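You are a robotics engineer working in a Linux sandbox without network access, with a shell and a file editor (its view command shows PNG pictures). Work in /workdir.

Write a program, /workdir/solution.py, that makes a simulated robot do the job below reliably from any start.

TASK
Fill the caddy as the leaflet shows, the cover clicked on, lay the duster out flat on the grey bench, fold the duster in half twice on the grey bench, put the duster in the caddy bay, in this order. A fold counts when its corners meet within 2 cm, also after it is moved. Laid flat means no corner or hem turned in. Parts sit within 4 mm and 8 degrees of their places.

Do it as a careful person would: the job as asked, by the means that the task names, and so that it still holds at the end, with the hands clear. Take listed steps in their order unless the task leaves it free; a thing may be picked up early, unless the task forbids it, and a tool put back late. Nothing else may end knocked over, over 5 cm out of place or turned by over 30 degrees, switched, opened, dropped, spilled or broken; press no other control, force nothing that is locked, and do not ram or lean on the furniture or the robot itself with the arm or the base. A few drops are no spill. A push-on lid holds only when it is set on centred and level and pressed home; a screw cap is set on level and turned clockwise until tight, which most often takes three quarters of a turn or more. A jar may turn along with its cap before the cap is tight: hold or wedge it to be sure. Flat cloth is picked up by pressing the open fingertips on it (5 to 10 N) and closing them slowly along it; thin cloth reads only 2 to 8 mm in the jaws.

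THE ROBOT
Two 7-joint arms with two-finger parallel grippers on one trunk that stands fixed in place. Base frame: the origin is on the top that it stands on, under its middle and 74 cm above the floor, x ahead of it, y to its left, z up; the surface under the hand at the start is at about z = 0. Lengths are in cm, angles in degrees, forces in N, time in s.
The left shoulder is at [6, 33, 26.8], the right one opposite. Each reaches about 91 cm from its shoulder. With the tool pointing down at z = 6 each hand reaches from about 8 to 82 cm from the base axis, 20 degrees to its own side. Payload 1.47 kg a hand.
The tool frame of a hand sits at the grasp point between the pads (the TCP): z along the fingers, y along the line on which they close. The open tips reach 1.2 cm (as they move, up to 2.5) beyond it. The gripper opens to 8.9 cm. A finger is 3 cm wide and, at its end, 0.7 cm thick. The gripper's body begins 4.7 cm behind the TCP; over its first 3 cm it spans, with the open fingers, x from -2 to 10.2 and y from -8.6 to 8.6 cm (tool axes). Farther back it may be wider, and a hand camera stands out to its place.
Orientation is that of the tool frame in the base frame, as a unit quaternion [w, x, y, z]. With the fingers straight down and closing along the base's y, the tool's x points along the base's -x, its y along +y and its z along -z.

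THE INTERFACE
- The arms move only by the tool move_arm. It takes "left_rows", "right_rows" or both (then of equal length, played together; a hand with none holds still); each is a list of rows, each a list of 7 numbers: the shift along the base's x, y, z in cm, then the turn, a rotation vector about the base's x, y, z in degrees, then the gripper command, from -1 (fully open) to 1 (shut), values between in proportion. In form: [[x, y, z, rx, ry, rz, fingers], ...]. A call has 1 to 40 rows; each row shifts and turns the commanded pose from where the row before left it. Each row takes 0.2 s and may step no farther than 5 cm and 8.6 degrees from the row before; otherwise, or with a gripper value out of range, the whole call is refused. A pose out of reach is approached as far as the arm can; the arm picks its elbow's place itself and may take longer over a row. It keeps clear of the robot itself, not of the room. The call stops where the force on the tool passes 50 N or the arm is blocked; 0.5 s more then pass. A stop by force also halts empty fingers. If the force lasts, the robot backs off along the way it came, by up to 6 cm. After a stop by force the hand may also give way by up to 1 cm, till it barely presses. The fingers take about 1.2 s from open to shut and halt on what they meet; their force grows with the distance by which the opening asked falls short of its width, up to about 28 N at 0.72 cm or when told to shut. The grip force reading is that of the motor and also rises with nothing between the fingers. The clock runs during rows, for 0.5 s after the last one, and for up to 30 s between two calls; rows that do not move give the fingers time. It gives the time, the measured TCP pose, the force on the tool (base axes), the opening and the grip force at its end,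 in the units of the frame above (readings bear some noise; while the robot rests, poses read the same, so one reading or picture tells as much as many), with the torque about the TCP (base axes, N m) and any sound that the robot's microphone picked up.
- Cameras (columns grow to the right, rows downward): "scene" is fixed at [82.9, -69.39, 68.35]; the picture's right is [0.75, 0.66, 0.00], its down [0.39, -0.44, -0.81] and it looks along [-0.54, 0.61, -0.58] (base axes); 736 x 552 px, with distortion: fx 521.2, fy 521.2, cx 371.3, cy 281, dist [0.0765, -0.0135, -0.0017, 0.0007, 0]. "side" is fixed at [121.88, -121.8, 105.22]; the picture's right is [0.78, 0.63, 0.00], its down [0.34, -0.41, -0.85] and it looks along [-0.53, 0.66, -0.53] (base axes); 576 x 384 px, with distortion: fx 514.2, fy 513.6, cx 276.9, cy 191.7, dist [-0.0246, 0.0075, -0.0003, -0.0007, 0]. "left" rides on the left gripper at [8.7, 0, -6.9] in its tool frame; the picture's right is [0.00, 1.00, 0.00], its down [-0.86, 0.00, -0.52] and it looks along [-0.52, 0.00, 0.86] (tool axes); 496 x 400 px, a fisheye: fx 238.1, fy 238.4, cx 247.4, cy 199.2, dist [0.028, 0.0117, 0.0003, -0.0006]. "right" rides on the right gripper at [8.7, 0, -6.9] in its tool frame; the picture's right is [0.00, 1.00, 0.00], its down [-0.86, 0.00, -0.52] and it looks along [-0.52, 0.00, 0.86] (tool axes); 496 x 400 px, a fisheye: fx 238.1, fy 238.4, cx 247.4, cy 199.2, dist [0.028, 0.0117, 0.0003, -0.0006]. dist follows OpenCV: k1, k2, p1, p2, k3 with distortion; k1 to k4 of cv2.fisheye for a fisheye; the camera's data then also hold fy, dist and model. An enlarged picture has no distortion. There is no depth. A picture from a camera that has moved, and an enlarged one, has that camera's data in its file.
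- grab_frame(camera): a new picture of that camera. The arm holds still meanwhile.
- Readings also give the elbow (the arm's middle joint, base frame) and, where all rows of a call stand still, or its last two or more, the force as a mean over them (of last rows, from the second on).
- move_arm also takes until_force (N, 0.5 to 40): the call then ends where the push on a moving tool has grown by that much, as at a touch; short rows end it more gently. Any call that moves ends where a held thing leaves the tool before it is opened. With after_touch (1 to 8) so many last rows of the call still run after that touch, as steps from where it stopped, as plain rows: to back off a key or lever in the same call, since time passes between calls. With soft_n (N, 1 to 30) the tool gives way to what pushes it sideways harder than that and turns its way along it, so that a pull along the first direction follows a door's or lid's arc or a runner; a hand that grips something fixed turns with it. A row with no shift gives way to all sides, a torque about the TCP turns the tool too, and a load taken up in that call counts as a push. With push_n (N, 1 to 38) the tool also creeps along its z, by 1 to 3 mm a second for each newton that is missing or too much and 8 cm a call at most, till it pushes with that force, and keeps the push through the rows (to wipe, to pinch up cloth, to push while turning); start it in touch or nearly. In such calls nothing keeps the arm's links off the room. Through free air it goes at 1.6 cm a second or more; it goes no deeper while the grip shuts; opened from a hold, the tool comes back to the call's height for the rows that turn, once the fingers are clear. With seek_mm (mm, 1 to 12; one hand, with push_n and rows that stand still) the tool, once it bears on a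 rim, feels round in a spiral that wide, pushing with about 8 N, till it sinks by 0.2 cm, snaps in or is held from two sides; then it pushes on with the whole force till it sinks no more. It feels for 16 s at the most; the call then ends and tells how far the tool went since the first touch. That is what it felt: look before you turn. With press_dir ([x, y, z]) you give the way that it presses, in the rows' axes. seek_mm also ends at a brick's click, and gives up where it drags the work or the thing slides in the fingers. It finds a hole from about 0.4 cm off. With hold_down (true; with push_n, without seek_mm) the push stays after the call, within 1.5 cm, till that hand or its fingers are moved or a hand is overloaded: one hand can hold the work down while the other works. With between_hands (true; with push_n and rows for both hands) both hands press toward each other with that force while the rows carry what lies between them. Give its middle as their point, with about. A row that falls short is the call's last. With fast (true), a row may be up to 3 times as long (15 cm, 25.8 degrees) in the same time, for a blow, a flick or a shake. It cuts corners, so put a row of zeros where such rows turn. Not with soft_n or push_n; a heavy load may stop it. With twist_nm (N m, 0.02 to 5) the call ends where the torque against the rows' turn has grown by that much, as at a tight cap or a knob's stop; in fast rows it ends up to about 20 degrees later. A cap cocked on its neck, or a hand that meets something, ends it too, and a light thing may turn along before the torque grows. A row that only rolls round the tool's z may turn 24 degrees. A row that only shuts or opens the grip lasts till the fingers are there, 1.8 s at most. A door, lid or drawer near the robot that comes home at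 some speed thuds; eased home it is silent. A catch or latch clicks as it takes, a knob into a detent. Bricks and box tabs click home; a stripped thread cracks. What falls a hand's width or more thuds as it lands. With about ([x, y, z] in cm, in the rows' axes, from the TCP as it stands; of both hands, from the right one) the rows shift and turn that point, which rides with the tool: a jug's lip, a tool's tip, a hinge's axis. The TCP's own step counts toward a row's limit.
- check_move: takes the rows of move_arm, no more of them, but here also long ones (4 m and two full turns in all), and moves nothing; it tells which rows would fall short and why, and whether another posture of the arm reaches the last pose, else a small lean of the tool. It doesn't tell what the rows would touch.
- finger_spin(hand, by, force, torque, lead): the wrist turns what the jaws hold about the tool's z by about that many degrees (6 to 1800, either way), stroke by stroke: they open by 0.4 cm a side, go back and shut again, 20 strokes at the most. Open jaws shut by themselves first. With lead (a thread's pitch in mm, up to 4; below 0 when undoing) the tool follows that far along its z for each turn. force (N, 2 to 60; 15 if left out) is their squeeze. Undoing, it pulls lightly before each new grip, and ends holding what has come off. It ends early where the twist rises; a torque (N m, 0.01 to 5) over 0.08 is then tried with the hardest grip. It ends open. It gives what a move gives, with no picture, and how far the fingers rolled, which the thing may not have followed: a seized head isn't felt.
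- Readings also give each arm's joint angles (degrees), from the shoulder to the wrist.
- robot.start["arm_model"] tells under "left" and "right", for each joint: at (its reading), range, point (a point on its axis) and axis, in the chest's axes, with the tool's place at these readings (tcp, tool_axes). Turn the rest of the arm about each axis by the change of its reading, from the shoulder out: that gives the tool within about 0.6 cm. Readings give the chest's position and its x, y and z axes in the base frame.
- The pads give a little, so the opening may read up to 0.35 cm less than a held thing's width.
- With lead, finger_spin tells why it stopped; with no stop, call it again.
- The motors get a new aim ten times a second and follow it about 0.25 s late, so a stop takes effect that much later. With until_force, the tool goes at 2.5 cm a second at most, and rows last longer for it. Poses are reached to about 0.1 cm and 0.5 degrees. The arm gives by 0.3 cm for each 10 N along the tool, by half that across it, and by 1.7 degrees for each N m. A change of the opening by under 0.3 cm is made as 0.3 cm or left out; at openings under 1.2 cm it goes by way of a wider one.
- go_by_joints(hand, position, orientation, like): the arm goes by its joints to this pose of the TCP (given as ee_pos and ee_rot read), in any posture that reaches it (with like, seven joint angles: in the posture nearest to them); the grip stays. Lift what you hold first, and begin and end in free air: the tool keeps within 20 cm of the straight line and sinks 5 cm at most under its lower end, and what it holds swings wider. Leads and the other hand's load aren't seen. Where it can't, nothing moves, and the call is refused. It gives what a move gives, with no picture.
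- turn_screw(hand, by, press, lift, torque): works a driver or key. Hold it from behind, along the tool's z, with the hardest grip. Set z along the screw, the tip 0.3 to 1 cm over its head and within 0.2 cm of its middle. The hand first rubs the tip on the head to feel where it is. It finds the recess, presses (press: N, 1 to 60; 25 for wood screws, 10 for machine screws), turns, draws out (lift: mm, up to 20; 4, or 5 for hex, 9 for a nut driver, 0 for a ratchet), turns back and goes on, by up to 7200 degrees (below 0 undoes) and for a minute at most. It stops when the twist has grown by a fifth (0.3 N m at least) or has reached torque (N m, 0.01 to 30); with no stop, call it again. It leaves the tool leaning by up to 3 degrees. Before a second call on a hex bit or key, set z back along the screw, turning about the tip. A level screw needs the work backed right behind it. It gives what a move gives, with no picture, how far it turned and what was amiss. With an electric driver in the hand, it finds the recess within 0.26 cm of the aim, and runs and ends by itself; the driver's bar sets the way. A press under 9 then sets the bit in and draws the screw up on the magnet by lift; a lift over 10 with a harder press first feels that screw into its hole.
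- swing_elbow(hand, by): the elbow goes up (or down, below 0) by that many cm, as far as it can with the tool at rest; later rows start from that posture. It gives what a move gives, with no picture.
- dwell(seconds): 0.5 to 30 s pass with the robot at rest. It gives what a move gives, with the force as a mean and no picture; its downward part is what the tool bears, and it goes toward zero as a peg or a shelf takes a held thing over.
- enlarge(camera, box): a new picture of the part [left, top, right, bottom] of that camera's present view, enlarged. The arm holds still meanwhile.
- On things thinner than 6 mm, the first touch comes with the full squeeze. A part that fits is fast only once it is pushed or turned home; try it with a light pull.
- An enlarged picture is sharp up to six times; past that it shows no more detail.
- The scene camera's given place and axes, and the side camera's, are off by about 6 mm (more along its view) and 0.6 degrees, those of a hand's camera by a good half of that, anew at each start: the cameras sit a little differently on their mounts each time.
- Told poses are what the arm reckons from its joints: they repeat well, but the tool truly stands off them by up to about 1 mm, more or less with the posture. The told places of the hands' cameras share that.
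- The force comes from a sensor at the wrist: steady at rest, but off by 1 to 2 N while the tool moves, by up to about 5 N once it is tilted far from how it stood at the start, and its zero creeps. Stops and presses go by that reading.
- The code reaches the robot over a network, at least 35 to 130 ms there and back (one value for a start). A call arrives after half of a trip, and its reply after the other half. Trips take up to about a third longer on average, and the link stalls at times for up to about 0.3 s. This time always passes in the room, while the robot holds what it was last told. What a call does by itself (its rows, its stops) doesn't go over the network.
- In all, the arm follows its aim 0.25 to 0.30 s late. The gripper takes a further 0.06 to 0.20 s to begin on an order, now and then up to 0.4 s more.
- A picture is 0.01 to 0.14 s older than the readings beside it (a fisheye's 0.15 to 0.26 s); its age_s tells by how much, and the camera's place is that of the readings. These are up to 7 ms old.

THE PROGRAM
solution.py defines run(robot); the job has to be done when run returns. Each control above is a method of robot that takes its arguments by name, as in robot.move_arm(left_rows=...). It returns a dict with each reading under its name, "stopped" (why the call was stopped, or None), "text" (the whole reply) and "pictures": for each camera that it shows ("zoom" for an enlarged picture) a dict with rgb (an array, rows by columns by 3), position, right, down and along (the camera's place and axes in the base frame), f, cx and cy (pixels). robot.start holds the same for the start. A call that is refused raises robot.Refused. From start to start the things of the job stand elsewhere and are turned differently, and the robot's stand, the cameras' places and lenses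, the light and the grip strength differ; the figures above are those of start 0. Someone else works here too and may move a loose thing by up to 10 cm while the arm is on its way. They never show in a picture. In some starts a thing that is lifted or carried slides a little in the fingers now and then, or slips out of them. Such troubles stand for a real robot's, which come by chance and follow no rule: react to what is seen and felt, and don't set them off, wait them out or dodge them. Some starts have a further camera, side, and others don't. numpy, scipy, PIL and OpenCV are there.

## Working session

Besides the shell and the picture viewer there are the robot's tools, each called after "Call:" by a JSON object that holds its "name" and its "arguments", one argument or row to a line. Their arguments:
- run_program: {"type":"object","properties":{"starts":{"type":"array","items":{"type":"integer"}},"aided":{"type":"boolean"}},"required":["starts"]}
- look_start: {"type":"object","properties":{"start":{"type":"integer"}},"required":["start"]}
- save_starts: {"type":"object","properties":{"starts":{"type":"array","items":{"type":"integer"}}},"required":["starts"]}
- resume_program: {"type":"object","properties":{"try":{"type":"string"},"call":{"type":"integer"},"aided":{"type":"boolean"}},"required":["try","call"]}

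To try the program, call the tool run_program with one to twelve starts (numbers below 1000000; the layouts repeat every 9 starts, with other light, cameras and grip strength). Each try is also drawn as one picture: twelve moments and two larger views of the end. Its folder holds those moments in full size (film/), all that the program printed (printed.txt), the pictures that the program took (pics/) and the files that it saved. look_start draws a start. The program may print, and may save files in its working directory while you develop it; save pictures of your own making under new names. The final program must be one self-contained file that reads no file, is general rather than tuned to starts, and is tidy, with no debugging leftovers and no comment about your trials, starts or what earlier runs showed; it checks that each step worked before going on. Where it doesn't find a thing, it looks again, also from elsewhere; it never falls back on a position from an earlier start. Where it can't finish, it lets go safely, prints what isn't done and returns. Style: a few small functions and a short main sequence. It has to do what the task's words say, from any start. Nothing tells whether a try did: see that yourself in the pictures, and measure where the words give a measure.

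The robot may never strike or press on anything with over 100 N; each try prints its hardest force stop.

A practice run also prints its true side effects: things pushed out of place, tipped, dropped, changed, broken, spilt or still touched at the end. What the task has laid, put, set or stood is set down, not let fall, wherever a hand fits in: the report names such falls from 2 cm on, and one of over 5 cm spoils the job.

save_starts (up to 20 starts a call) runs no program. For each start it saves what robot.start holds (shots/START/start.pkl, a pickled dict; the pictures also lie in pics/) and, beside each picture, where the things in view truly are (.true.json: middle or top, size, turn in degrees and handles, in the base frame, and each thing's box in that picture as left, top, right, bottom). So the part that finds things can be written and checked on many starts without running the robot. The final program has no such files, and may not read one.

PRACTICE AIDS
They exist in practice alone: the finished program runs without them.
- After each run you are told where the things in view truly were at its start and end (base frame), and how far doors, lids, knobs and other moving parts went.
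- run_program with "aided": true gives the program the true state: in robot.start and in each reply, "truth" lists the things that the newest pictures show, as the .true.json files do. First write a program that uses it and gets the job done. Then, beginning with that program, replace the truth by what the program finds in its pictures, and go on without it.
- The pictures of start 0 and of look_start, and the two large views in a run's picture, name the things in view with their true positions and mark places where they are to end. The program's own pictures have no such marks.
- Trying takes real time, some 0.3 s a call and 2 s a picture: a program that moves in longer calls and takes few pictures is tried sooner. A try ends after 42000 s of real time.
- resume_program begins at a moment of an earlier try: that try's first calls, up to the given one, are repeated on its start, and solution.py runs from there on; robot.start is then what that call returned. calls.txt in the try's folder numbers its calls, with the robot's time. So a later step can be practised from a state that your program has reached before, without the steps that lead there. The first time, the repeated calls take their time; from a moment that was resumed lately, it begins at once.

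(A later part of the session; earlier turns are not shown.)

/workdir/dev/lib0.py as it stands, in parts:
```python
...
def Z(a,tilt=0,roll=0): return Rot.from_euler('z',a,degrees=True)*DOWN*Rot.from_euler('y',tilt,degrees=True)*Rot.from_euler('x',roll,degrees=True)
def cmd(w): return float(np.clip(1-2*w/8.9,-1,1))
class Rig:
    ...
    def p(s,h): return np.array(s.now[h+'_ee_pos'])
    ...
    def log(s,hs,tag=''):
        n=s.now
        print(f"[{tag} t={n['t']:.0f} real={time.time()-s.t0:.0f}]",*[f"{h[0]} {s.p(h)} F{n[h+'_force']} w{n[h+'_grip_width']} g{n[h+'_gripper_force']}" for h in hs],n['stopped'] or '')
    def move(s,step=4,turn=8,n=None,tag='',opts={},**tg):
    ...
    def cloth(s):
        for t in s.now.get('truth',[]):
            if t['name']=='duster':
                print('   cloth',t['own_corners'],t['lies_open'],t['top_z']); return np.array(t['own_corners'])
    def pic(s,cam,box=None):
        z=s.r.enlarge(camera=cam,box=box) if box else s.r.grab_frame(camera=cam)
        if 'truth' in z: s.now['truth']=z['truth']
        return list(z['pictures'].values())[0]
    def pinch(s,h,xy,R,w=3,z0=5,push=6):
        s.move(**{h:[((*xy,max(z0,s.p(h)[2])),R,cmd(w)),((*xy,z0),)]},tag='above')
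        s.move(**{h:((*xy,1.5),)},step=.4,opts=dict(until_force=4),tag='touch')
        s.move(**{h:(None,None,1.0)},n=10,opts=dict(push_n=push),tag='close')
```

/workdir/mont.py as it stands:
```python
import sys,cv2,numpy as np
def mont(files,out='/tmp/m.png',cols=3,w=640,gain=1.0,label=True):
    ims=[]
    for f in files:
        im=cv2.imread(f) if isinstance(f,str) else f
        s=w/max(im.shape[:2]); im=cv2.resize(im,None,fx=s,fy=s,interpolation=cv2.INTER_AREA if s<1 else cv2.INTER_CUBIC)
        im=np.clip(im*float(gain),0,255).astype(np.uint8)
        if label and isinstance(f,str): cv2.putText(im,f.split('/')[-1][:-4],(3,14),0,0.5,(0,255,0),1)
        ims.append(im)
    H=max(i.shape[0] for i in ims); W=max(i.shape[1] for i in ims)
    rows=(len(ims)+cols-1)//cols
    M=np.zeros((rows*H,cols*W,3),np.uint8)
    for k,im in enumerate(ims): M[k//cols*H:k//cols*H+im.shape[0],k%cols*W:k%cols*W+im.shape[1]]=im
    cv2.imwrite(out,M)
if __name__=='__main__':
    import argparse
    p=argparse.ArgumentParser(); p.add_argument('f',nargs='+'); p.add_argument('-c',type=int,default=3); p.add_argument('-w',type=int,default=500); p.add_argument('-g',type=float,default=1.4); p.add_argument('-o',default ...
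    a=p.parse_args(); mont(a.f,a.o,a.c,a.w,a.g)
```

View /tmp/m.png

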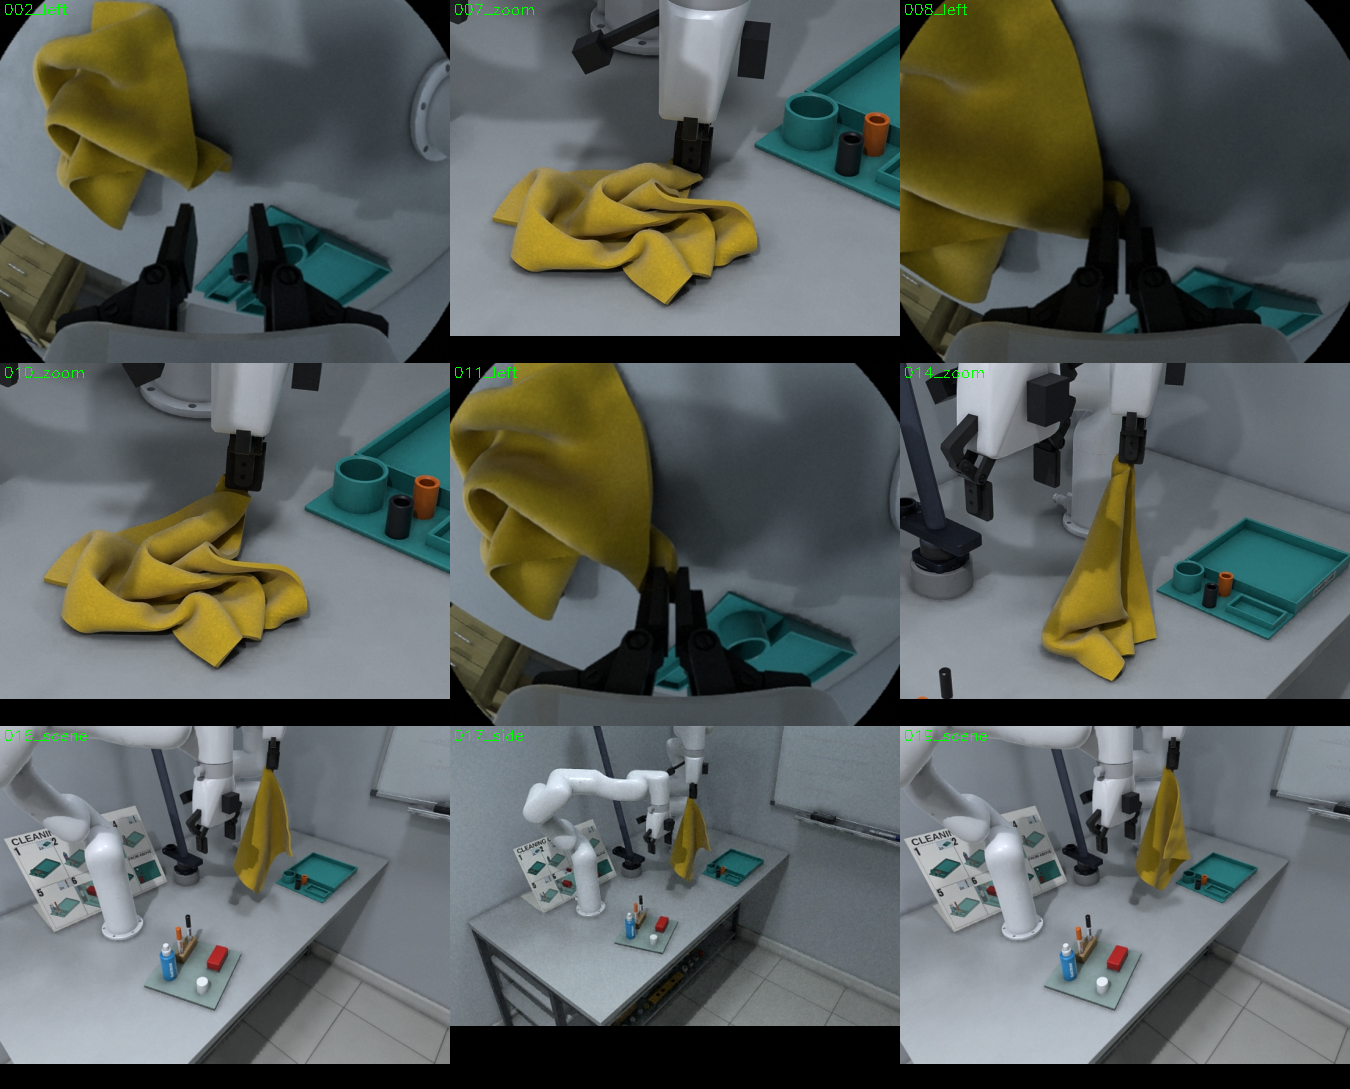

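```bash
cd /workdir; cat > dev/e2.py <<'EOF'
def run(robot):
    r=Rig(robot)
    c=r.cloth()
    r.move(left=((26,16,14),Z(90),cmd(3)),right=((19,-12,20),Z(-90),cmd(3)))
    r.pinch('left',(25.9,14.0),Z(90))
    r.move(left=((26,16,10),),step=1)
    r.pic('scene',[340,200,500,330]); c=r.cloth()
    r.pinch('right',c[2,:2]+[1.0,0.3],Z(-90))
    r.move(right=((19,-4,8),),step=1)
    r.pic('scene',[340,200,500,330]); r.pic('right'); r.cloth()
    r.move(left=((22,14,36),),right=((20,-10,36),),step=2)
    r.pic('scene',[250,50,560,330]);r.cloth()
    for d in (13,13.5,14,14.5,15):
        r.move(left=((18,2+d,36),),right=((18,2-d,36),),step=1,opts=dict(until_force=5))
        if r.now['stopped']: break
    r.pic('scene',[200,50,560,330]);r.cloth()
    d=14
    r.move(left=((14,2+d,36),),right=((14,2-d,36),),step=1)
    r.move(left=[((16,2+d,31),),((22,2+d,25),),((42,2+d,6),),((45,2+d,3.3),)],right=[((16,2-d,31),),((22,2-d,25),),((42,2-d,6),),((45,2-d,3.3),)],step=2)
    r.pic('scene',[250,150,560,400]);r.cloth()
    r.move(left=(None,None,cmd(3)),right=(None,None,cmd(3)),n=3)
    r.move(left=((45,2+d,12),),right=((45,2-d,12),),step=2)
    r.move(left=((36,20,30),),right=((36,-16,30),))
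    r.pic('scene',[250,150,560,400]);r.pic('left');r.cloth()
EOF
cat dev/lib0.py dev/e2.py > solution.py
```

```text
(no output)
```

Call:
{"name": "run_program", "arguments": {
  "starts": [0],
  "aided": true
}}

```text
start 0: the program ran to its end; ended at 55 s after 28 calls; force stops 0; side effects: none; picture: runs/005_start0/film.png
truly, at the start (base frame, cm): pump bottle middle [33.5, -36.5, 6.6], turned 111.0 degrees; slim black marker middle [29.2, -25.3, 6.9], turned 111.0 degrees; slim orange marker middle [31.2, -30.4, 6.9], turned 111.0 degrees; red eraser middle [39.7, -24.6, 2.5], turned 111.0 degrees; pump cover middle [43.2, -33.9, 2.6], turned 111.0 degrees; duster middle [27.4, 2.8, 2.0], its own corners [[36.1, 7.5, 0.3], [35.7, -2.5, 0.4], [17.6, -3.1, 0.3], [26.1, 14.9, 0.6]], 29% lying open; grey bench top [12.6, -2.0, 0.0], turned -90.0 degrees; caddy bay top [37.6, 39.0, 0.6], turned 90.0 degrees; cleaning caddy middle [37.6, 35.0, 2.0], turned 90.0 degrees; small parts board middle [36.4, -30.1, 1.9], turned 111.0 degrees
truly, at the end (base frame, cm): pump bottle middle [33.5, -36.5, 6.6], turned 111.0 degrees; slim black marker middle [29.2, -25.3, 6.9], turned 111.0 degrees; slim orange marker middle [31.2, -30.4, 6.9], turned 111.0 degrees; red eraser middle [39.7, -24.6, 2.5], turned 111.0 degrees; pump cover middle [43.2, -33.9, 2.6], turned 111.0 degrees; duster middle [31.7, 12.1, 1.5], its own corners [[21.1, 18.9, 0.7], [24.3, 7.2, 0.4], [28.6, 20.8, 1.7], [47.6, 15.3, 0.8]], 34% lying open; grey bench top [12.6, -2.0, 0.0], turned -90.0 degrees; caddy bay top [37.6, 39.0, 0.6], turned 90.0 degrees; small parts board middle [36.4, -30.1, 1.9], turned 111.0 degrees; cleaning caddy middle [37.6, 35.0, 2.0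], turned 90.0 degrees
2 real=22] l [26.08 13.85  2.91] F[0.7, -0.7, 5.0] w0.4 g28.2 
[ t=14 real=30] l [25.91 16.16  9.8 ] F[0.0, -0.1, -0.1] w0.4 g28.0 
   cloth [[36.5, 7.5, 0.3], [35.7, -2.4, 0.5], [16.3, 1.7, 0.3], [25.9, 17.0, 8.2]] 0.3 9.3
[above t=16 real=39] r [17.26  1.99  5.02] F[0.1, 0.0, 0.1] w2.96 g0.1 
[touch t=18 real=47] r [17.24  2.06  3.18] F[0.1, 0.7, 2.0] w2.96 g0.0 stopped in row 7 (right hand): the force on the tool changed by as much as was asked; the commanded pose now lies on the row's line, as far along as the tool got
[close t=30 real=95] r [17.41  2.05  2.99] F[0.1, -0.3, 5.7] w0.08 g0.0 
[ t=33 real=106] r [18.87 -4.    7.74] F[0.4, 0.3, -0.1] w0.0 g22.9 
   cloth [[36.9, 7.3, 0.3], [35.8, -2.4, 0.4], [15.5, 2.2, 0.3], [25.9, 17.0, 8.2]] 0.31 9.2
[ t=37 real=120] l [22.01 14.03 36.03] F[0.1, -0.1, -0.4] w0.4 g27.6 r [ 20.08 -10.04  35.95] F[0.1, 0.0, -0.3] w0.0 g22.8 
   cloth [[18.2, 16.6, 8.6], [24.9, 4.0, 0.3], [15.2, 18.8, 18.3], [22.0, 14.9, 34.4]] 0.14 35.3
[ t=39 real=127] l [18.   14.99 35.92] F[0.1, 0.0, -0.5] w0.4 g28.1 r [ 17.99 -10.98  36.02] F[0.5, 0.1, -0.2] w0.0 g22.8 
[ t=40 real=130] l [17.97 15.56 36.04] F[0.1, 0.0, -0.4] w0.4 g28.1 r [ 18.05 -11.54  36.02] F[-0.2, 0.1, 0.0] w0.0 g22.5 
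[ t=41 real=132] l [18.   15.97 36.01] F[0.0, -0.2, -0.3] w0.4 g28.3 r [ 18.01 -11.99  36.  ] F[0.1, 0.4, 0.2] w0.0 g22.7 
[ t=42 real=136] l [18.   16.46 35.98] F[0.0, -0.2, -0.5] w0.4 g27.7 r [ 17.99 -12.47  36.  ] F[0.2, 0.4, 0.1] w0.0 g22.6 
[ t=42 real=139] l [17.95 17.   35.97] F[0.2, -0.2, -0.6] w0.4 g27.9 r [ 17.95 -13.01  35.99] F[0.0, 0.2, 0.0] w0.0 g22.7 
   cloth [[13.5, 21.5, 9.2], [20.7, 6.4, 0.3], [14.2, 23.3, 18.4], [18.0, 17.9, 34.4]] 0.14 35.2
[ t=44 real=145] l [14.05 16.03 36.1 ] F[0.3, -0.1, -0.5] w0.4 g28.1 r [ 14.02 -12.02  35.99] F[0.4, 0.1, -0.1] w0.0 g22.9 
[ t=50 real=165] l [45.06 16.    3.2 ] F[-0.2, 0.0, 0.2] w0.4 g27.9 r [ 45.05 -12.02   3.26] F[-0.2, 0.0, -0.1] w0.0 g23.0 
   cloth [[21.2, 18.9, 0.7], [24.3, 7.2, 0.5], [28.7, 20.8, 1.4], [45.0, 16.9, 1.6]] 0.33 3.5
[ t=52 real=172] l [45.04 15.99  3.21] F[-0.1, -0.1, 0.1] w3.0 g0.1 r [ 44.96 -11.97   3.2 ] F[0.1, 0.1, 0.0] w2.96 g0.0 
[ t=53 real=174] l [44.94 16.   12.1 ] F[0.0, -0.1, 0.1] w3.0 g0.1 r [ 45.04 -12.05  12.09] F[0.1, 0.4, -0.1] w2.96 g0.0 
[ t=55 real=175] l [36.01 20.03 29.92] F[0.0, -0.3, -0.2] w3.0 g0.2 r [ 35.96 -16.06  29.94] F[0.1, 0.1, -0.1] w2.96 g0.1 
   cloth [[21.1, 18.9, 0.7], [24.3, 7.2, 0.4], [28.6, 20.8, 1.7], [47.6, 15.3, 0.8]] 0.34 3.4
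```

```bash
cd /workdir; cat > last.sh <<'EOF'
#!/bin/bash
# montage of the last run's pictures
d=$(ls -d runs/* | tail -1); echo $d
python3 mont.py $(ls $d/pics/*.png | grep -v /000_) -w ${1:-450} -c ${2:-3}
EOF
chmod +x last.sh; ./last.sh; head -n 22 $(ls -d runs/* | tail -1)/printed.txt | cut -c1-150
```

```text
runs/005_start0
   cloth [[36.1, 7.5, 0.3], [35.7, -2.5, 0.4], [17.6, -3.1, 0.3], [26.1, 14.9, 0.6]] 0.29 6.4
[ t=3 real=2] l [26.08 16.04 13.97] F[0.1, 0.1, 0.0] w2.96 g0.0 r [ 19.11 -11.99  19.96] F[0.0, -0.1, 0.2] w2.96 g0.1 
[above t=4 real=3] l [25.79 13.99  5.05] F[-0.3, 0.1, 0.0] w2.96 g0.0 
[touch t=7 real=7] l [25.98 13.89  2.72] F[0.0, -0.2, 2.6] w2.96 g0.4 stopped in row 8 (left hand): the force on the tool changed by as much as was as
[close t=12 real=22] l [26.08 13.85  2.91] F[0.7, -0.7, 5.0] w0.4 g28.2 
[ t=14 real=30] l [25.91 16.16  9.8 ] F[0.0, -0.1, -0.1] w0.4 g28.0 
   cloth [[36.5, 7.5, 0.3], [35.7, -2.4, 0.5], [16.3, 1.7, 0.3], [25.9, 17.0, 8.2]] 0.3 9.3
[above t=16 real=39] r [17.26  1.99  5.02] F[0.1, 0.0, 0.1] w2.96 g0.1 
[touch t=18 real=47] r [17.24  2.06  3.18] F[0.1, 0.7, 2.0] w2.96 g0.0 stopped in row 7 (right hand): the force on the tool changed by as much as was 
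[close t=30 real=95] r [17.41  2.05  2.99] F[0.1, -0.3, 5.7] w0.08 g0.0 
[ t=33 real=106] r [18.87 -4.    7.74] F[0.4, 0.3, -0.1] w0.0 g22.9 
   cloth [[36.9, 7.3, 0.3], [35.8, -2.4, 0.4], [15.5, 2.2, 0.3], [25.9, 17.0, 8.2]] 0.31 9.2
[ t=37 real=120] l [22.01 14.03 36.03] F[0.1, -0.1, -0.4] w0.4 g27.6 r [ 20.08 -10.04  35.95] F[0.1, 0.0, -0.3] w0.0 g22.8 
   cloth [[18.2, 16.6, 8.6], [24.9, 4.0, 0.3], [15.2, 18.8, 18.3], [22.0, 14.9, 34.4]] 0.14 35.3
[ t=39 real=127] l [18.   14.99 35.92] F[0.1, 0.0, -0.5] w0.4 g28.1 r [ 17.99 -10.98  36.02] F[0.5, 0.1, -0.2] w0.0 g22.8 
[ t=40 real=130] l [17.97 15.56 36.04] F[0.1, 0.0, -0.4] w0.4 g28.1 r [ 18.05 -11.54  36.02] F[-0.2, 0.1, 0.0] w0.0 g22.5 
[ t=41 real=132] l [18.   15.97 36.01] F[0.0, -0.2, -0.3] w0.4 g28.3 r [ 18.01 -11.99  36.  ] F[0.1, 0.4, 0.2] w0.0 g22.7 
[ t=42 real=136] l [18.   16.46 35.98] F[0.0, -0.2, -0.5] w0.4 g27.7 r [ 17.99 -12.47  36.  ] F[0.2, 0.4, 0.1] w0.0 g22.6 
[ t=42 real=139] l [17.95 17.   35.97] F[0.2, -0.2, -0.6] w0.4 g27.9 r [ 17.95 -13.01  35.99] F[0.0, 0.2, 0.0] w0.0 g22.7 
   cloth [[13.5, 21.5, 9.2], [20.7, 6.4, 0.3], [14.2, 23.3, 18.4], [18.0, 17.9, 34.4]] 0.14 35.2
[ t=44 real=145] l [14.05 16.03 36.1 ] F[0.3, -0.1, -0.5] w0.4 g28.1 r [ 14.02 -12.02  35.99] F[0.4, 0.1, -0.1] w0.0 g22.9 
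[ t=50 real=165] l [45.06 16.    3.2 ] F[-0.2, 0.0, 0.2] w0.4 g27.9 r [ 45.05 -12.02   3.26] F[-0.2, 0.0, -0.1] w0.0 g23.0 
```

View /tmp/m.png

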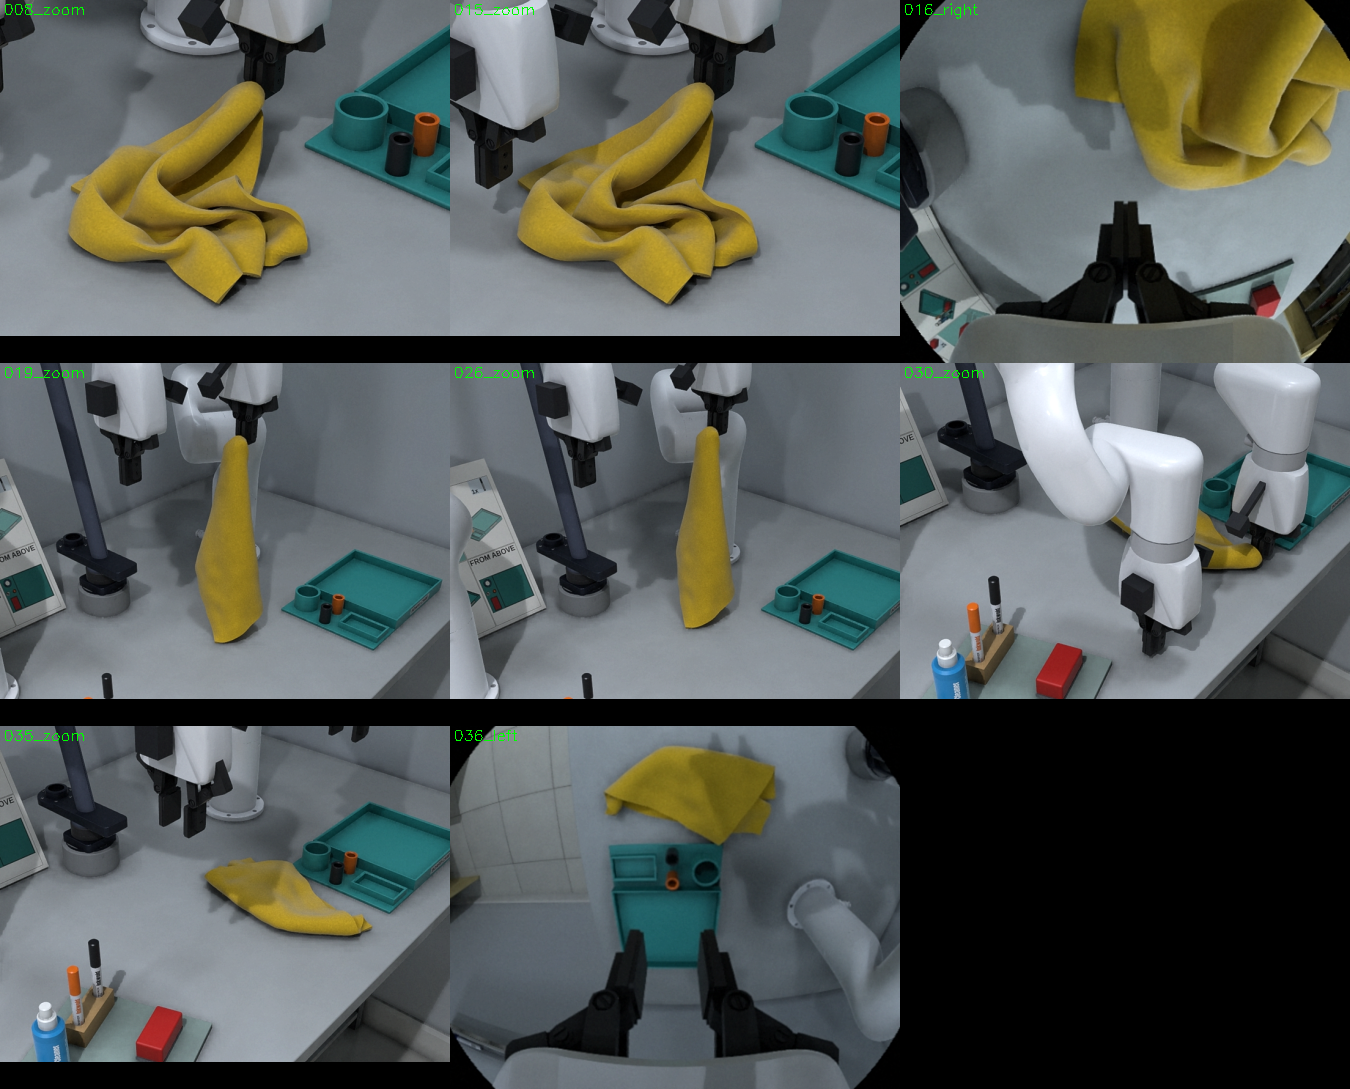

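```bash
cd /workdir; cat > dev/e2.py <<'EOF'
def run(robot):
    r=Rig(robot)
    c=r.cloth()
    r.move(left=((26,16,14),Z(90),cmd(3)),right=((19,-12,20),Z(-40),cmd(3)))
    r.pinch('right',(19.2,-1.3),Z(-40),w=3.5)
    r.pic('right'); c=r.cloth()
    r.pinch('left',(25.9,14.0),Z(90))
    r.pic('scene',[340,200,500,330]); c=r.cloth()
    if min(r.now['left_grip_width'],r.now['right_grip_width'])<.15: return
    r.move(left=((22,14,36),),right=((20,-10,36),Z(-10)),step=2)
    r.pic('scene',[250,50,560,330]);r.cloth()
    r.move(left=((18,2+16,36),),right=((18,2-16,36),),step=.5,opts=dict(until_force=4))
    r.pic('scene',[200,50,560,330]);r.cloth()
    d=(r.p('left')[1]-r.p('right')[1])/2-.4
    r.move(left=((14,2+d,36),),right=((14,2-d,36),),step=1)
    r.move(left=[((16,2+d,31),),((22,2+d,25),),((42,2+d,6),),((45,2+d,3.3),)],right=[((16,2-d,31),),((22,2-d,25),),((42,2-d,6),),((45,2-d,3.3),)],step=2)
    r.pic('scene',[250,150,560,400]);r.cloth()
    r.move(left=(None,None,cmd(3)),right=(None,None,cmd(3)),n=3)
    r.move(left=((45,2+d,12),),right=((45,2-d,12),),step=2)
    r.move(left=((36,20,30),),right=((36,-16,30),))
    r.pic('scene',[250,150,560,400]);r.pic('left');r.cloth()
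EOF
sed -i "s/n\['stopped'\] or '')/(n['stopped'] or '')[:70])/" dev/lib0.py
cat dev/lib0.py dev/e2.py > solution.py
```

```text
(no output)
```

Call:
{"name": "run_program", "arguments": {
  "starts": [0],
  "aided": true
}}

```text
start 0: the program ran to its end; ended at 48 s after 21 calls; force stops 0; side effects: none; picture: runs/006_start0/film.png
truly, at the start (base frame, cm): pump bottle middle [33.5, -36.5, 6.6], turned 111.0 degrees; slim black marker middle [29.2, -25.3, 6.9], turned 111.0 degrees; slim orange marker middle [31.2, -30.4, 6.9], turned 111.0 degrees; red eraser middle [39.7, -24.6, 2.5], turned 111.0 degrees; pump cover middle [43.2, -33.9, 2.6], turned 111.0 degrees; duster middle [27.4, 2.8, 2.0], its own corners [[36.1, 7.5, 0.3], [35.7, -2.5, 0.4], [17.6, -3.1, 0.3], [26.1, 14.9, 0.6]], 29% lying open; grey bench top [12.6, -2.0, 0.0], turned -90.0 degrees; caddy bay top [37.6, 39.0, 0.6], turned 90.0 degrees; cleaning caddy middle [37.6, 35.0, 2.0], turned 90.0 degrees; small parts board middle [36.4, -30.1, 1.9], turned 111.0 degrees
truly, at the end (base frame, cm): pump bottle middle [33.5, -36.5, 6.6], turned 111.0 degrees; slim black marker middle [29.2, -25.3, 6.9], turned 111.0 degrees; slim orange marker middle [31.2, -30.4, 6.9], turned 111.0 degrees; red eraser middle [39.7, -24.6, 2.5], turned 111.0 degrees; pump cover middle [43.2, -33.9, 2.6], turned 111.0 degrees; duster middle [39.5, -3.4, 0.6], its own corners [[24.7, 9.2, 0.8], [30.6, -19.8, 0.3], [39.1, -14.6, 0.8], [45.7, 12.5, 1.0]], 72% lying open; grey bench top [12.6, -2.0, 0.0], turned -90.0 degrees; caddy bay top [37.6, 39.0, 0.6], turned 90.0 degrees; small parts board middle [36.4, -30.1, 1.9], turned 111.0 degrees; cleaning caddy middle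 [37.6, 35.0, 2.0], turned 90.0 degrees
   cloth [[36.1, 7.5, 0.3], [35.7, -2.5, 0.4], [17.6, -3.1, 0.3], [26.1, 14.9, 0.6]] 0.29 6.4
[ t=3 real=2] l [26.05 16.07 14.  ] F[0.0, 0.2, 0.0] w2.96 g0.0 r [ 19.04 -11.95  20.01] F[-0.1, -0.1, 0.3] w2.96 g0.1 
[above t=5 real=4] r [19.16 -1.27  5.05] F[-0.1, -0.3, 0.0] w3.56 g0.1 
[touch t=7 real=10] r [19.23 -1.23  3.45] F[-0.5, -0.2, 3.0] w3.56 g0.8 stopped in row 7 (right hand): the force on the tool changed by as muc
[close t=15 real=40] r [19.28 -1.18  3.35] F[-0.3, 0.5, 5.8] w0.36 g8.1 
   cloth [[36.3, 7.5, 0.3], [35.7, -2.5, 0.4], [17.7, -4.0, 0.4], [26.1, 15.1, 0.3]] 0.32 6.6
[above t=17 real=46] l [25.84 14.02  5.01] F[-0.1, 0.3, -0.1] w2.96 g0.0 
[touch t=19 real=55] l [26.03 13.95  2.88] F[0.1, 0.1, 2.0] w2.96 g0.0 stopped in row 8 (left hand): the force on the tool changed by as much
[close t=28 real=93] l [26.03 13.99  2.8 ] F[-0.4, -0.4, 6.0] w0.4 g6.9 
   cloth [[36.3, 7.5, 0.3], [35.7, -2.5, 0.4], [17.7, -4.0, 0.3], [26.1, 15.0, 0.3]] 0.32 6.6
[ t=32 real=106] l [21.9  14.04 35.75] F[0.1, -0.1, 0.1] w0.36 g5.3 r [ 19.95 -10.02  35.93] F[0.2, 0.4, -0.5] w0.29 g6.9 
   cloth [[24.0, 9.6, 9.1], [25.6, -16.5, 15.2], [21.7, -12.5, 25.3], [21.2, 14.5, 32.2]] 0.18 34.4
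[ t=35 real=114] l [19.32 16.5  35.85] F[0.0, -3.3, -0.2] w0.36 g5.9 r [ 18.61 -12.56  36.11] F[-0.2, 3.6, -0.2] w0.36 g8.8 stopped in row 10 (left hand): the force on the tool changed by as muc
   cloth [[20.2, 9.3, 10.8], [22.7, -17.6, 14.9], [19.1, -12.2, 25.5], [18.8, 15.5, 31.1]] 0.14 34.6
[ t=37 real=120] l [13.99 16.21 35.94] F[0.2, -2.1, -0.2] w0.36 g5.8 r [ 14.12 -12.16  35.94] F[0.0, 2.1, -0.2] w0.33 g7.6 
[ t=43 real=133] l [45.09 16.09  3.36] F[-0.1, -2.0, 1.5] w0.36 g6.7 r [ 44.97 -12.07   3.36] F[-1.0, 1.5, 2.9] w0.33 g7.7 
   cloth [[24.3, 9.1, 0.8], [30.5, -19.7, 0.3], [39.5, -14.1, 0.9], [43.2, 15.0, 0.3]] 0.7 2.1
[ t=44 real=141] l [45.04 16.2   3.27] F[0.0, 0.0, 0.0] w2.96 g0.0 r [ 45.05 -12.1    3.28] F[0.8, -0.2, 2.4] w2.92 g0.0 
[ t=46 real=144] l [45.02 16.08 12.11] F[0.3, -0.1, 0.3] w2.96 g0.1 r [ 44.92 -12.2   11.96] F[0.3, 0.1, 0.1] w2.96 g0.1 
[ t=48 real=145] l [35.96 20.03 29.85] F[-0.1, -0.2, -0.1] w2.96 g0.1 r [ 35.96 -16.04  29.98] F[0.2, 0.3, 0.1] w2.96 g0.0 
   cloth [[24.7, 9.2, 0.8], [30.6, -19.8, 0.3], [39.1, -14.6, 0.8], [45.7, 12.5, 1.0]] 0.72 2.4
```

```bash
cd /workdir; ./last.sh; head -n 12 $(ls -d runs/* | tail -1)/printed.txt | cut -c1-150
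```

```text
runs/006_start0
   cloth [[36.1, 7.5, 0.3], [35.7, -2.5, 0.4], [17.6, -3.1, 0.3], [26.1, 14.9, 0.6]] 0.29 6.4
[ t=3 real=2] l [26.05 16.07 14.  ] F[0.0, 0.2, 0.0] w2.96 g0.0 r [ 19.04 -11.95  20.01] F[-0.1, -0.1, 0.3] w2.96 g0.1 
[above t=5 real=4] r [19.16 -1.27  5.05] F[-0.1, -0.3, 0.0] w3.56 g0.1 
[touch t=7 real=10] r [19.23 -1.23  3.45] F[-0.5, -0.2, 3.0] w3.56 g0.8 stopped in row 7 (right hand): the force on the tool changed by as muc
[close t=15 real=40] r [19.28 -1.18  3.35] F[-0.3, 0.5, 5.8] w0.36 g8.1 
   cloth [[36.3, 7.5, 0.3], [35.7, -2.5, 0.4], [17.7, -4.0, 0.4], [26.1, 15.1, 0.3]] 0.32 6.6
[above t=17 real=46] l [25.84 14.02  5.01] F[-0.1, 0.3, -0.1] w2.96 g0.0 
[touch t=19 real=55] l [26.03 13.95  2.88] F[0.1, 0.1, 2.0] w2.96 g0.0 stopped in row 8 (left hand): the force on the tool changed by as much
[close t=28 real=93] l [26.03 13.99  2.8 ] F[-0.4, -0.4, 6.0] w0.4 g6.9 
   cloth [[36.3, 7.5, 0.3], [35.7, -2.5, 0.4], [17.7, -4.0, 0.3], [26.1, 15.0, 0.3]] 0.32 6.6
[ t=32 real=106] l [21.9  14.04 35.75] F[0.1, -0.1, 0.1] w0.36 g5.3 r [ 19.95 -10.02  35.93] F[0.2, 0.4, -0.5] w0.29 g6.9 
   cloth [[24.0, 9.6, 9.1], [25.6, -16.5, 15.2], [21.7, -12.5, 25.3], [21.2, 14.5, 32.2]] 0.18 34.4
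```

View /tmp/m.png

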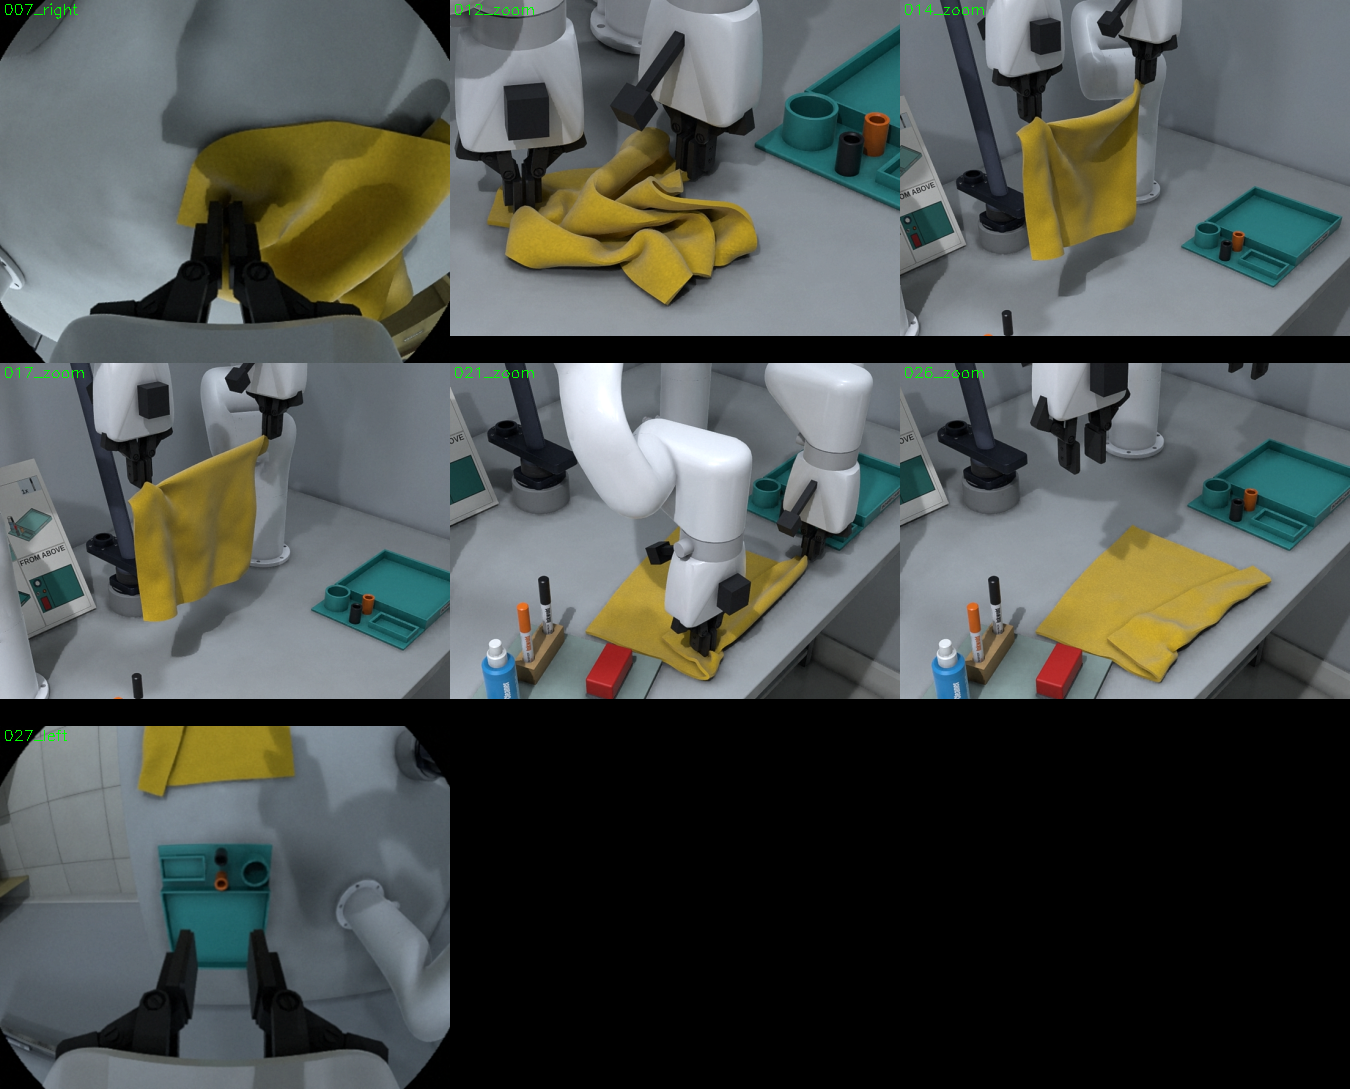

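```bash
cd /workdir; cat >> dev/lib0.py <<'EOF'
    def zoom(s,p,half=45,cam='scene'):
        if not hasattr(s,'cams'): s.cams={}
        if cam not in s.cams: s.cams[cam]=s.r.start['pictures'].get(cam) or s.pic(cam)
        c=s.cams[cam]; d=np.array(p)-c['position']; z=d@c['along']
        u=c['cx']+c['f']*(d@c['right'])/z; v=c['cy']+c['f']*(d@c['down'])/z
        return s.pic(cam,[int(u-half*1.33),int(v-half),int(u+half*1.33),int(v+half)])
def unit(v): v=np.array(v,float); return v/np.linalg.norm(v)
def ang(v): return float(np.degrees(np.arctan2(v[1],v[0])))
EOF
cat > dev/e3.py <<'EOF'
def run(robot):
    r=Rig(robot)
    r.move(right=((36,-30,30),))
    for inset,w,a,push in ((2.0,2.5,0,6),(2.0,2.5,45,6),(1.5,2,90,8),(2.5,4,0,8)):
        c=r.cloth()
        e1=unit(c[1,:2]-c[0,:2]); e2=np.array([-e1[1],e1[0]])
        xy=c[0,:2]+inset*(e1+e2)
        R=Z(ang(e1)+180-a)
        print('=====',inset,w,a,push,xy)
        r.pinch('left',xy,R,w=w,push=push)
        r.zoom((*xy,3));r.pic('left',[170,150,330,310]); r.cloth()
        r.move(left=((*(xy+2*(e1+e2)),11),),step=1.5)
        r.zoom((*(xy+2*(e1+e2)),7)); r.cloth()
        r.move(left=((*xy,3.4),),step=1.5)
        r.move(left=(None,None,cmd(2.5)),n=2)
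        r.move(left=((*xy,12),),step=2)
        r.zoom((*xy,3))
    r.cloth()
EOF
cat dev/lib0.py dev/e3.py > solution.py
```

```text
(no output)
```

Call:
{"name": "resume_program", "arguments": {
  "try": "runs/006_start0",
  "call": 21,
  "aided": true
}}

```text
start 0: the program ran to its end; ended at 123 s after 46 calls; force stops 0; side effects: none; picture: runs/007_start0/film.png
truly, at the start (base frame, cm): pump bottle middle [33.5, -36.5, 6.6], turned 111.0 degrees; slim black marker middle [29.2, -25.3, 6.9], turned 111.0 degrees; slim orange marker middle [31.2, -30.4, 6.9], turned 111.0 degrees; red eraser middle [39.7, -24.6, 2.5], turned 111.0 degrees; pump cover middle [43.2, -33.9, 2.6], turned 111.0 degrees; duster middle [27.4, 2.8, 2.0], its own corners [[36.1, 7.5, 0.3], [35.7, -2.5, 0.4], [17.6, -3.1, 0.3], [26.1, 14.9, 0.6]], 29% lying open; grey bench top [12.6, -2.0, 0.0], turned -90.0 degrees; caddy bay top [37.6, 39.0, 0.6], turned 90.0 degrees; cleaning caddy middle [37.6, 35.0, 2.0], turned 90.0 degrees; small parts board middle [36.4, -30.1, 1.9], turned 111.0 degrees
truly, at the end (base frame, cm): pump bottle middle [33.5, -36.5, 6.6], turned 111.0 degrees; slim black marker middle [29.2, -25.3, 6.9], turned 111.0 degrees; slim orange marker middle [31.2, -30.4, 6.9], turned 111.0 degrees; red eraser middle [39.7, -24.6, 2.5], turned 111.0 degrees; pump cover middle [43.2, -33.9, 2.6], turned 111.0 degrees; duster middle [38.0, -2.3, 0.5], its own corners [[22.3, 9.2, 0.3], [29.3, -18.8, 0.3], [38.3, -14.0, 0.9], [42.0, 14.6, 1.0]], 72% lying open; grey bench top [12.6, -2.0, 0.0], turned -90.0 degrees; caddy bay top [37.6, 39.0, 0.6], turned 90.0 degrees; small parts board middle [36.4, -30.1, 1.9], turned 111.0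 degrees; cleaning caddy middle [37.6, 35.0, 2.0], turned 90.0 degrees
2.0] w2.48 g0.4 stopped in row 8 (left hand): the force on the tool changed by as much
[close t=75 real=50] l [27.26  7.65  2.84] F[-0.1, -0.1, 5.7] w0.0 g22.9 
   cloth [[26.0, 8.4, 0.3], [29.9, -19.2, 0.3], [38.7, -14.3, 0.9], [44.3, 13.8, 1.0]] 0.71 2.1
[ t=77 real=53] l [29.41  6.08 10.88] F[0.0, -0.2, -0.2] w0.0 g23.0 
   cloth [[24.0, 9.6, 0.3], [29.9, -19.2, 0.3], [38.7, -14.3, 0.9], [44.4, 13.8, 1.0]] 0.72 2.1
[ t=79 real=56] l [27.1   7.71  3.28] F[0.1, -0.2, 0.2] w0.0 g22.9 
[ t=80 real=57] l [27.09  7.74  3.37] F[0.0, -0.2, 0.1] w2.48 g0.1 
[ t=82 real=58] l [27.11  7.66 12.03] F[0.1, 0.0, 0.0] w2.48 g0.0 
   cloth [[24.0, 9.6, 0.3], [29.9, -19.2, 0.3], [38.7, -14.3, 0.9], [44.4, 13.8, 1.0]] 0.72 2.1
===== 1.5 2 90 8 [25.77  8.43]
[above t=84 real=60] l [25.79  8.47  4.95] F[0.0, 0.1, -0.1] w1.89 g0.1 
[touch t=86 real=63] l [25.88  8.41  2.99] F[0.3, -0.3, 1.6] w1.89 g0.1 stopped in row 7 (left hand): the force on the tool changed by as much
[close t=94 real=84] l [25.94  8.31  2.81] F[0.3, -0.1, 7.4] w0.16 g0.2 
   cloth [[24.3, 8.8, 0.1], [29.5, -18.8, 0.3], [38.4, -14.1, 0.9], [44.4, 13.9, 1.0]] 0.71 2.0
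[ t=96 real=88] l [28.08  7.03 10.72] F[0.1, -0.1, 0.0] w0.0 g23.1 
   cloth [[23.9, 10.0, 0.3], [29.5, -18.8, 0.3], [38.4, -14.1, 0.9], [44.4, 13.9, 1.0]] 0.72 2.0
[ t=98 real=90] l [25.8   8.38  3.34] F[0.3, 0.0, 0.1] w0.0 g23.4 
[ t=99 real=92] l [25.8   8.38  3.35] F[0.2, -0.2, 0.1] w2.48 g0.1 
[ t=101 real=94] l [25.75  8.46 12.03] F[0.2, -0.4, -0.1] w2.48 g0.1 
   cloth [[23.9, 10.0, 0.3], [29.5, -18.8, 0.3], [38.4, -14.1, 0.9], [44.4, 13.9, 1.0]] 0.72 2.0
===== 2.5 4 0 8 [26.83  8.02]
[above t=104 real=97] l [26.8   7.95  5.01] F[0.1, -0.2, 0.0] w3.96 g0.1 
[touch t=107 real=100] l [26.84  7.95  2.83] F[0.3, -0.7, 2.0] w3.96 g0.2 stopped in row 8 (left hand): the force on the tool changed by as much
[close t=116 real=138] l [26.96  7.91  2.85] F[1.9, 0.4, 7.6] w0.68 g13.0 
   cloth [[25.3, 10.2, 0.1], [29.5, -18.9, 0.3], [38.4, -14.1, 0.9], [42.8, 14.4, 1.0]] 0.7 2.0
[ t=118 real=148] l [28.96  6.62 10.68] F[0.5, -0.2, -0.2] w0.48 g28.2 
   cloth [[27.6, 9.0, 7.0], [29.0, -18.0, 0.3], [38.3, -14.0, 0.8], [41.3, 14.3, 1.0]] 0.63 9.5
[ t=120 real=155] l [26.92  7.91  3.43] F[0.4, -0.1, 0.4] w0.48 g27.7 
[ t=122 real=160] l [26.92  7.92  3.42] F[0.2, -0.2, 0.1] w2.52 g0.0 
[ t=123 real=163] l [26.78  8.09 12.06] F[-0.1, -0.2, 0.0] w2.52 g0.1 
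   cloth [[22.3, 9.2, 0.3], [29.3, -18.8, 0.3], [38.3, -14.0, 0.9], [42.0, 14.6, 1.0]] 0.72 2.0
```

```bash
cd /workdir; ./last.sh 400 4; grep -v -e above -e touch $(ls -d runs/* | tail -1)/printed.txt | cut -c1-130
```

```text
runs/007_start0
[ t=50 real=1] r [ 35.97 -30.06  29.98] F[0.4, 0.3, 0.0] w2.96 g0.1 
   cloth [[24.7, 9.2, 0.8], [30.6, -19.8, 0.3], [39.1, -14.6, 0.8], [45.7, 12.5, 1.0]] 0.72 2.4
===== 2.0 2.5 0 6 [27.06  7.64]
[close t=60 real=19] l [27.12  7.54  2.87] F[0.0, 0.1, 7.8] w0.81 g19.3 
   cloth [[26.1, 9.5, 0.1], [30.4, -19.8, 0.3], [39.1, -14.6, 0.8], [44.9, 13.0, 1.0]] 0.71 2.2
[ t=62 real=27] l [29.29  6.21 10.75] F[0.0, -0.1, -0.2] w0.36 g7.5 
   cloth [[28.7, 8.0, 7.5], [30.2, -19.6, 0.3], [39.1, -14.6, 0.8], [45.0, 13.1, 1.0]] 0.67 8.9
[ t=64 real=32] l [27.12  7.56  3.53] F[0.2, 0.1, 2.4] w0.36 g6.8 
[ t=65 real=34] l [27.1   7.54  3.45] F[0.1, -0.1, 0.1] w2.48 g0.0 
[ t=67 real=36] l [27.05  7.74 11.97] F[0.1, -0.2, 0.0] w2.48 g0.1 
   cloth [[24.8, 9.3, 0.3], [30.2, -19.6, 0.3], [39.1, -14.6, 0.8], [44.9, 13.1, 1.0]] 0.72 2.2
===== 2.0 2.5 45 6 [27.13  7.7 ]
[close t=75 real=50] l [27.26  7.65  2.84] F[-0.1, -0.1, 5.7] w0.0 g22.9 
   cloth [[26.0, 8.4, 0.3], [29.9, -19.2, 0.3], [38.7, -14.3, 0.9], [44.3, 13.8, 1.0]] 0.71 2.1
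[ t=77 real=53] l [29.41  6.08 10.88] F[0.0, -0.2, -0.2] w0.0 g23.0 
   cloth [[24.0, 9.6, 0.3], [29.9, -19.2, 0.3], [38.7, -14.3, 0.9], [44.4, 13.8, 1.0]] 0.72 2.1
[ t=79 real=56] l [27.1   7.71  3.28] F[0.1, -0.2, 0.2] w0.0 g22.9 
[ t=80 real=57] l [27.09  7.74  3.37] F[0.0, -0.2, 0.1] w2.48 g0.1 
[ t=82 real=58] l [27.11  7.66 12.03] F[0.1, 0.0, 0.0] w2.48 g0.0 
   cloth [[24.0, 9.6, 0.3], [29.9, -19.2, 0.3], [38.7, -14.3, 0.9], [44.4, 13.8, 1.0]] 0.72 2.1
===== 1.5 2 90 8 [25.77  8.43]
[close t=94 real=84] l [25.94  8.31  2.81] F[0.3, -0.1, 7.4] w0.16 g0.2 
   cloth [[24.3, 8.8, 0.1], [29.5, -18.8, 0.3], [38.4, -14.1, 0.9], [44.4, 13.9, 1.0]] 0.71 2.0
[ t=96 real=88] l [28.08  7.03 10.72] F[0.1, -0.1, 0.0] w0.0 g23.1 
   cloth [[23.9, 10.0, 0.3], [29.5, -18.8, 0.3], [38.4, -14.1, 0.9], [44.4, 13.9, 1.0]] 0.72 2.0
[ t=98 real=90] l [25.8   8.38  3.34] F[0.3, 0.0, 0.1] w0.0 g23.4 
[ t=99 real=92] l [25.8   8.38  3.35] F[0.2, -0.2, 0.1] w2.48 g0.1 
[ t=101 real=94] l [25.75  8.46 12.03] F[0.2, -0.4, -0.1] w2.48 g0.1 
   cloth [[23.9, 10.0, 0.3], [29.5, -18.8, 0.3], [38.4, -14.1, 0.9], [44.4, 13.9, 1.0]] 0.72 2.0
===== 2.5 4 0 8 [26.83  8.02]
[close t=116 real=138] l [26.96  7.91  2.85] F[1.9, 0.4, 7.6] w0.68 g13.0 
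   cloth [[25.3, 10.2, 0.1], [29.5, -18.9, 0.3], [38.4, -14.1, 0.9], [42.8, 14.4, 1.0]] 0.7 2.0
[ t=118 real=148] l [28.96  6.62 10.68] F[0.5, -0.2, -0.2] w0.48 g28.2 
   cloth [[27.6, 9.0, 7.0], [29.0, -18.0, 0.3], [38.3, -14.0, 0.8], [41.3, 14.3, 1.0]] 0.63 9.5
[ t=120 real=155] l [26.92  7.91  3.43] F[0.4, -0.1, 0.4] w0.48 g27.7 
[ t=122 real=160] l [26.92  7.92  3.42] F[0.2, -0.2, 0.1] w2.52 g0.0 
[ t=123 real=163] l [26.78  8.09 12.06] F[-0.1, -0.2, 0.0] w2.52 g0.1 
   cloth [[22.3, 9.2, 0.3], [29.3, -18.8, 0.3], [38.3, -14.0, 0.9], [42.0, 14.6, 1.0]] 0.72 2.0
```

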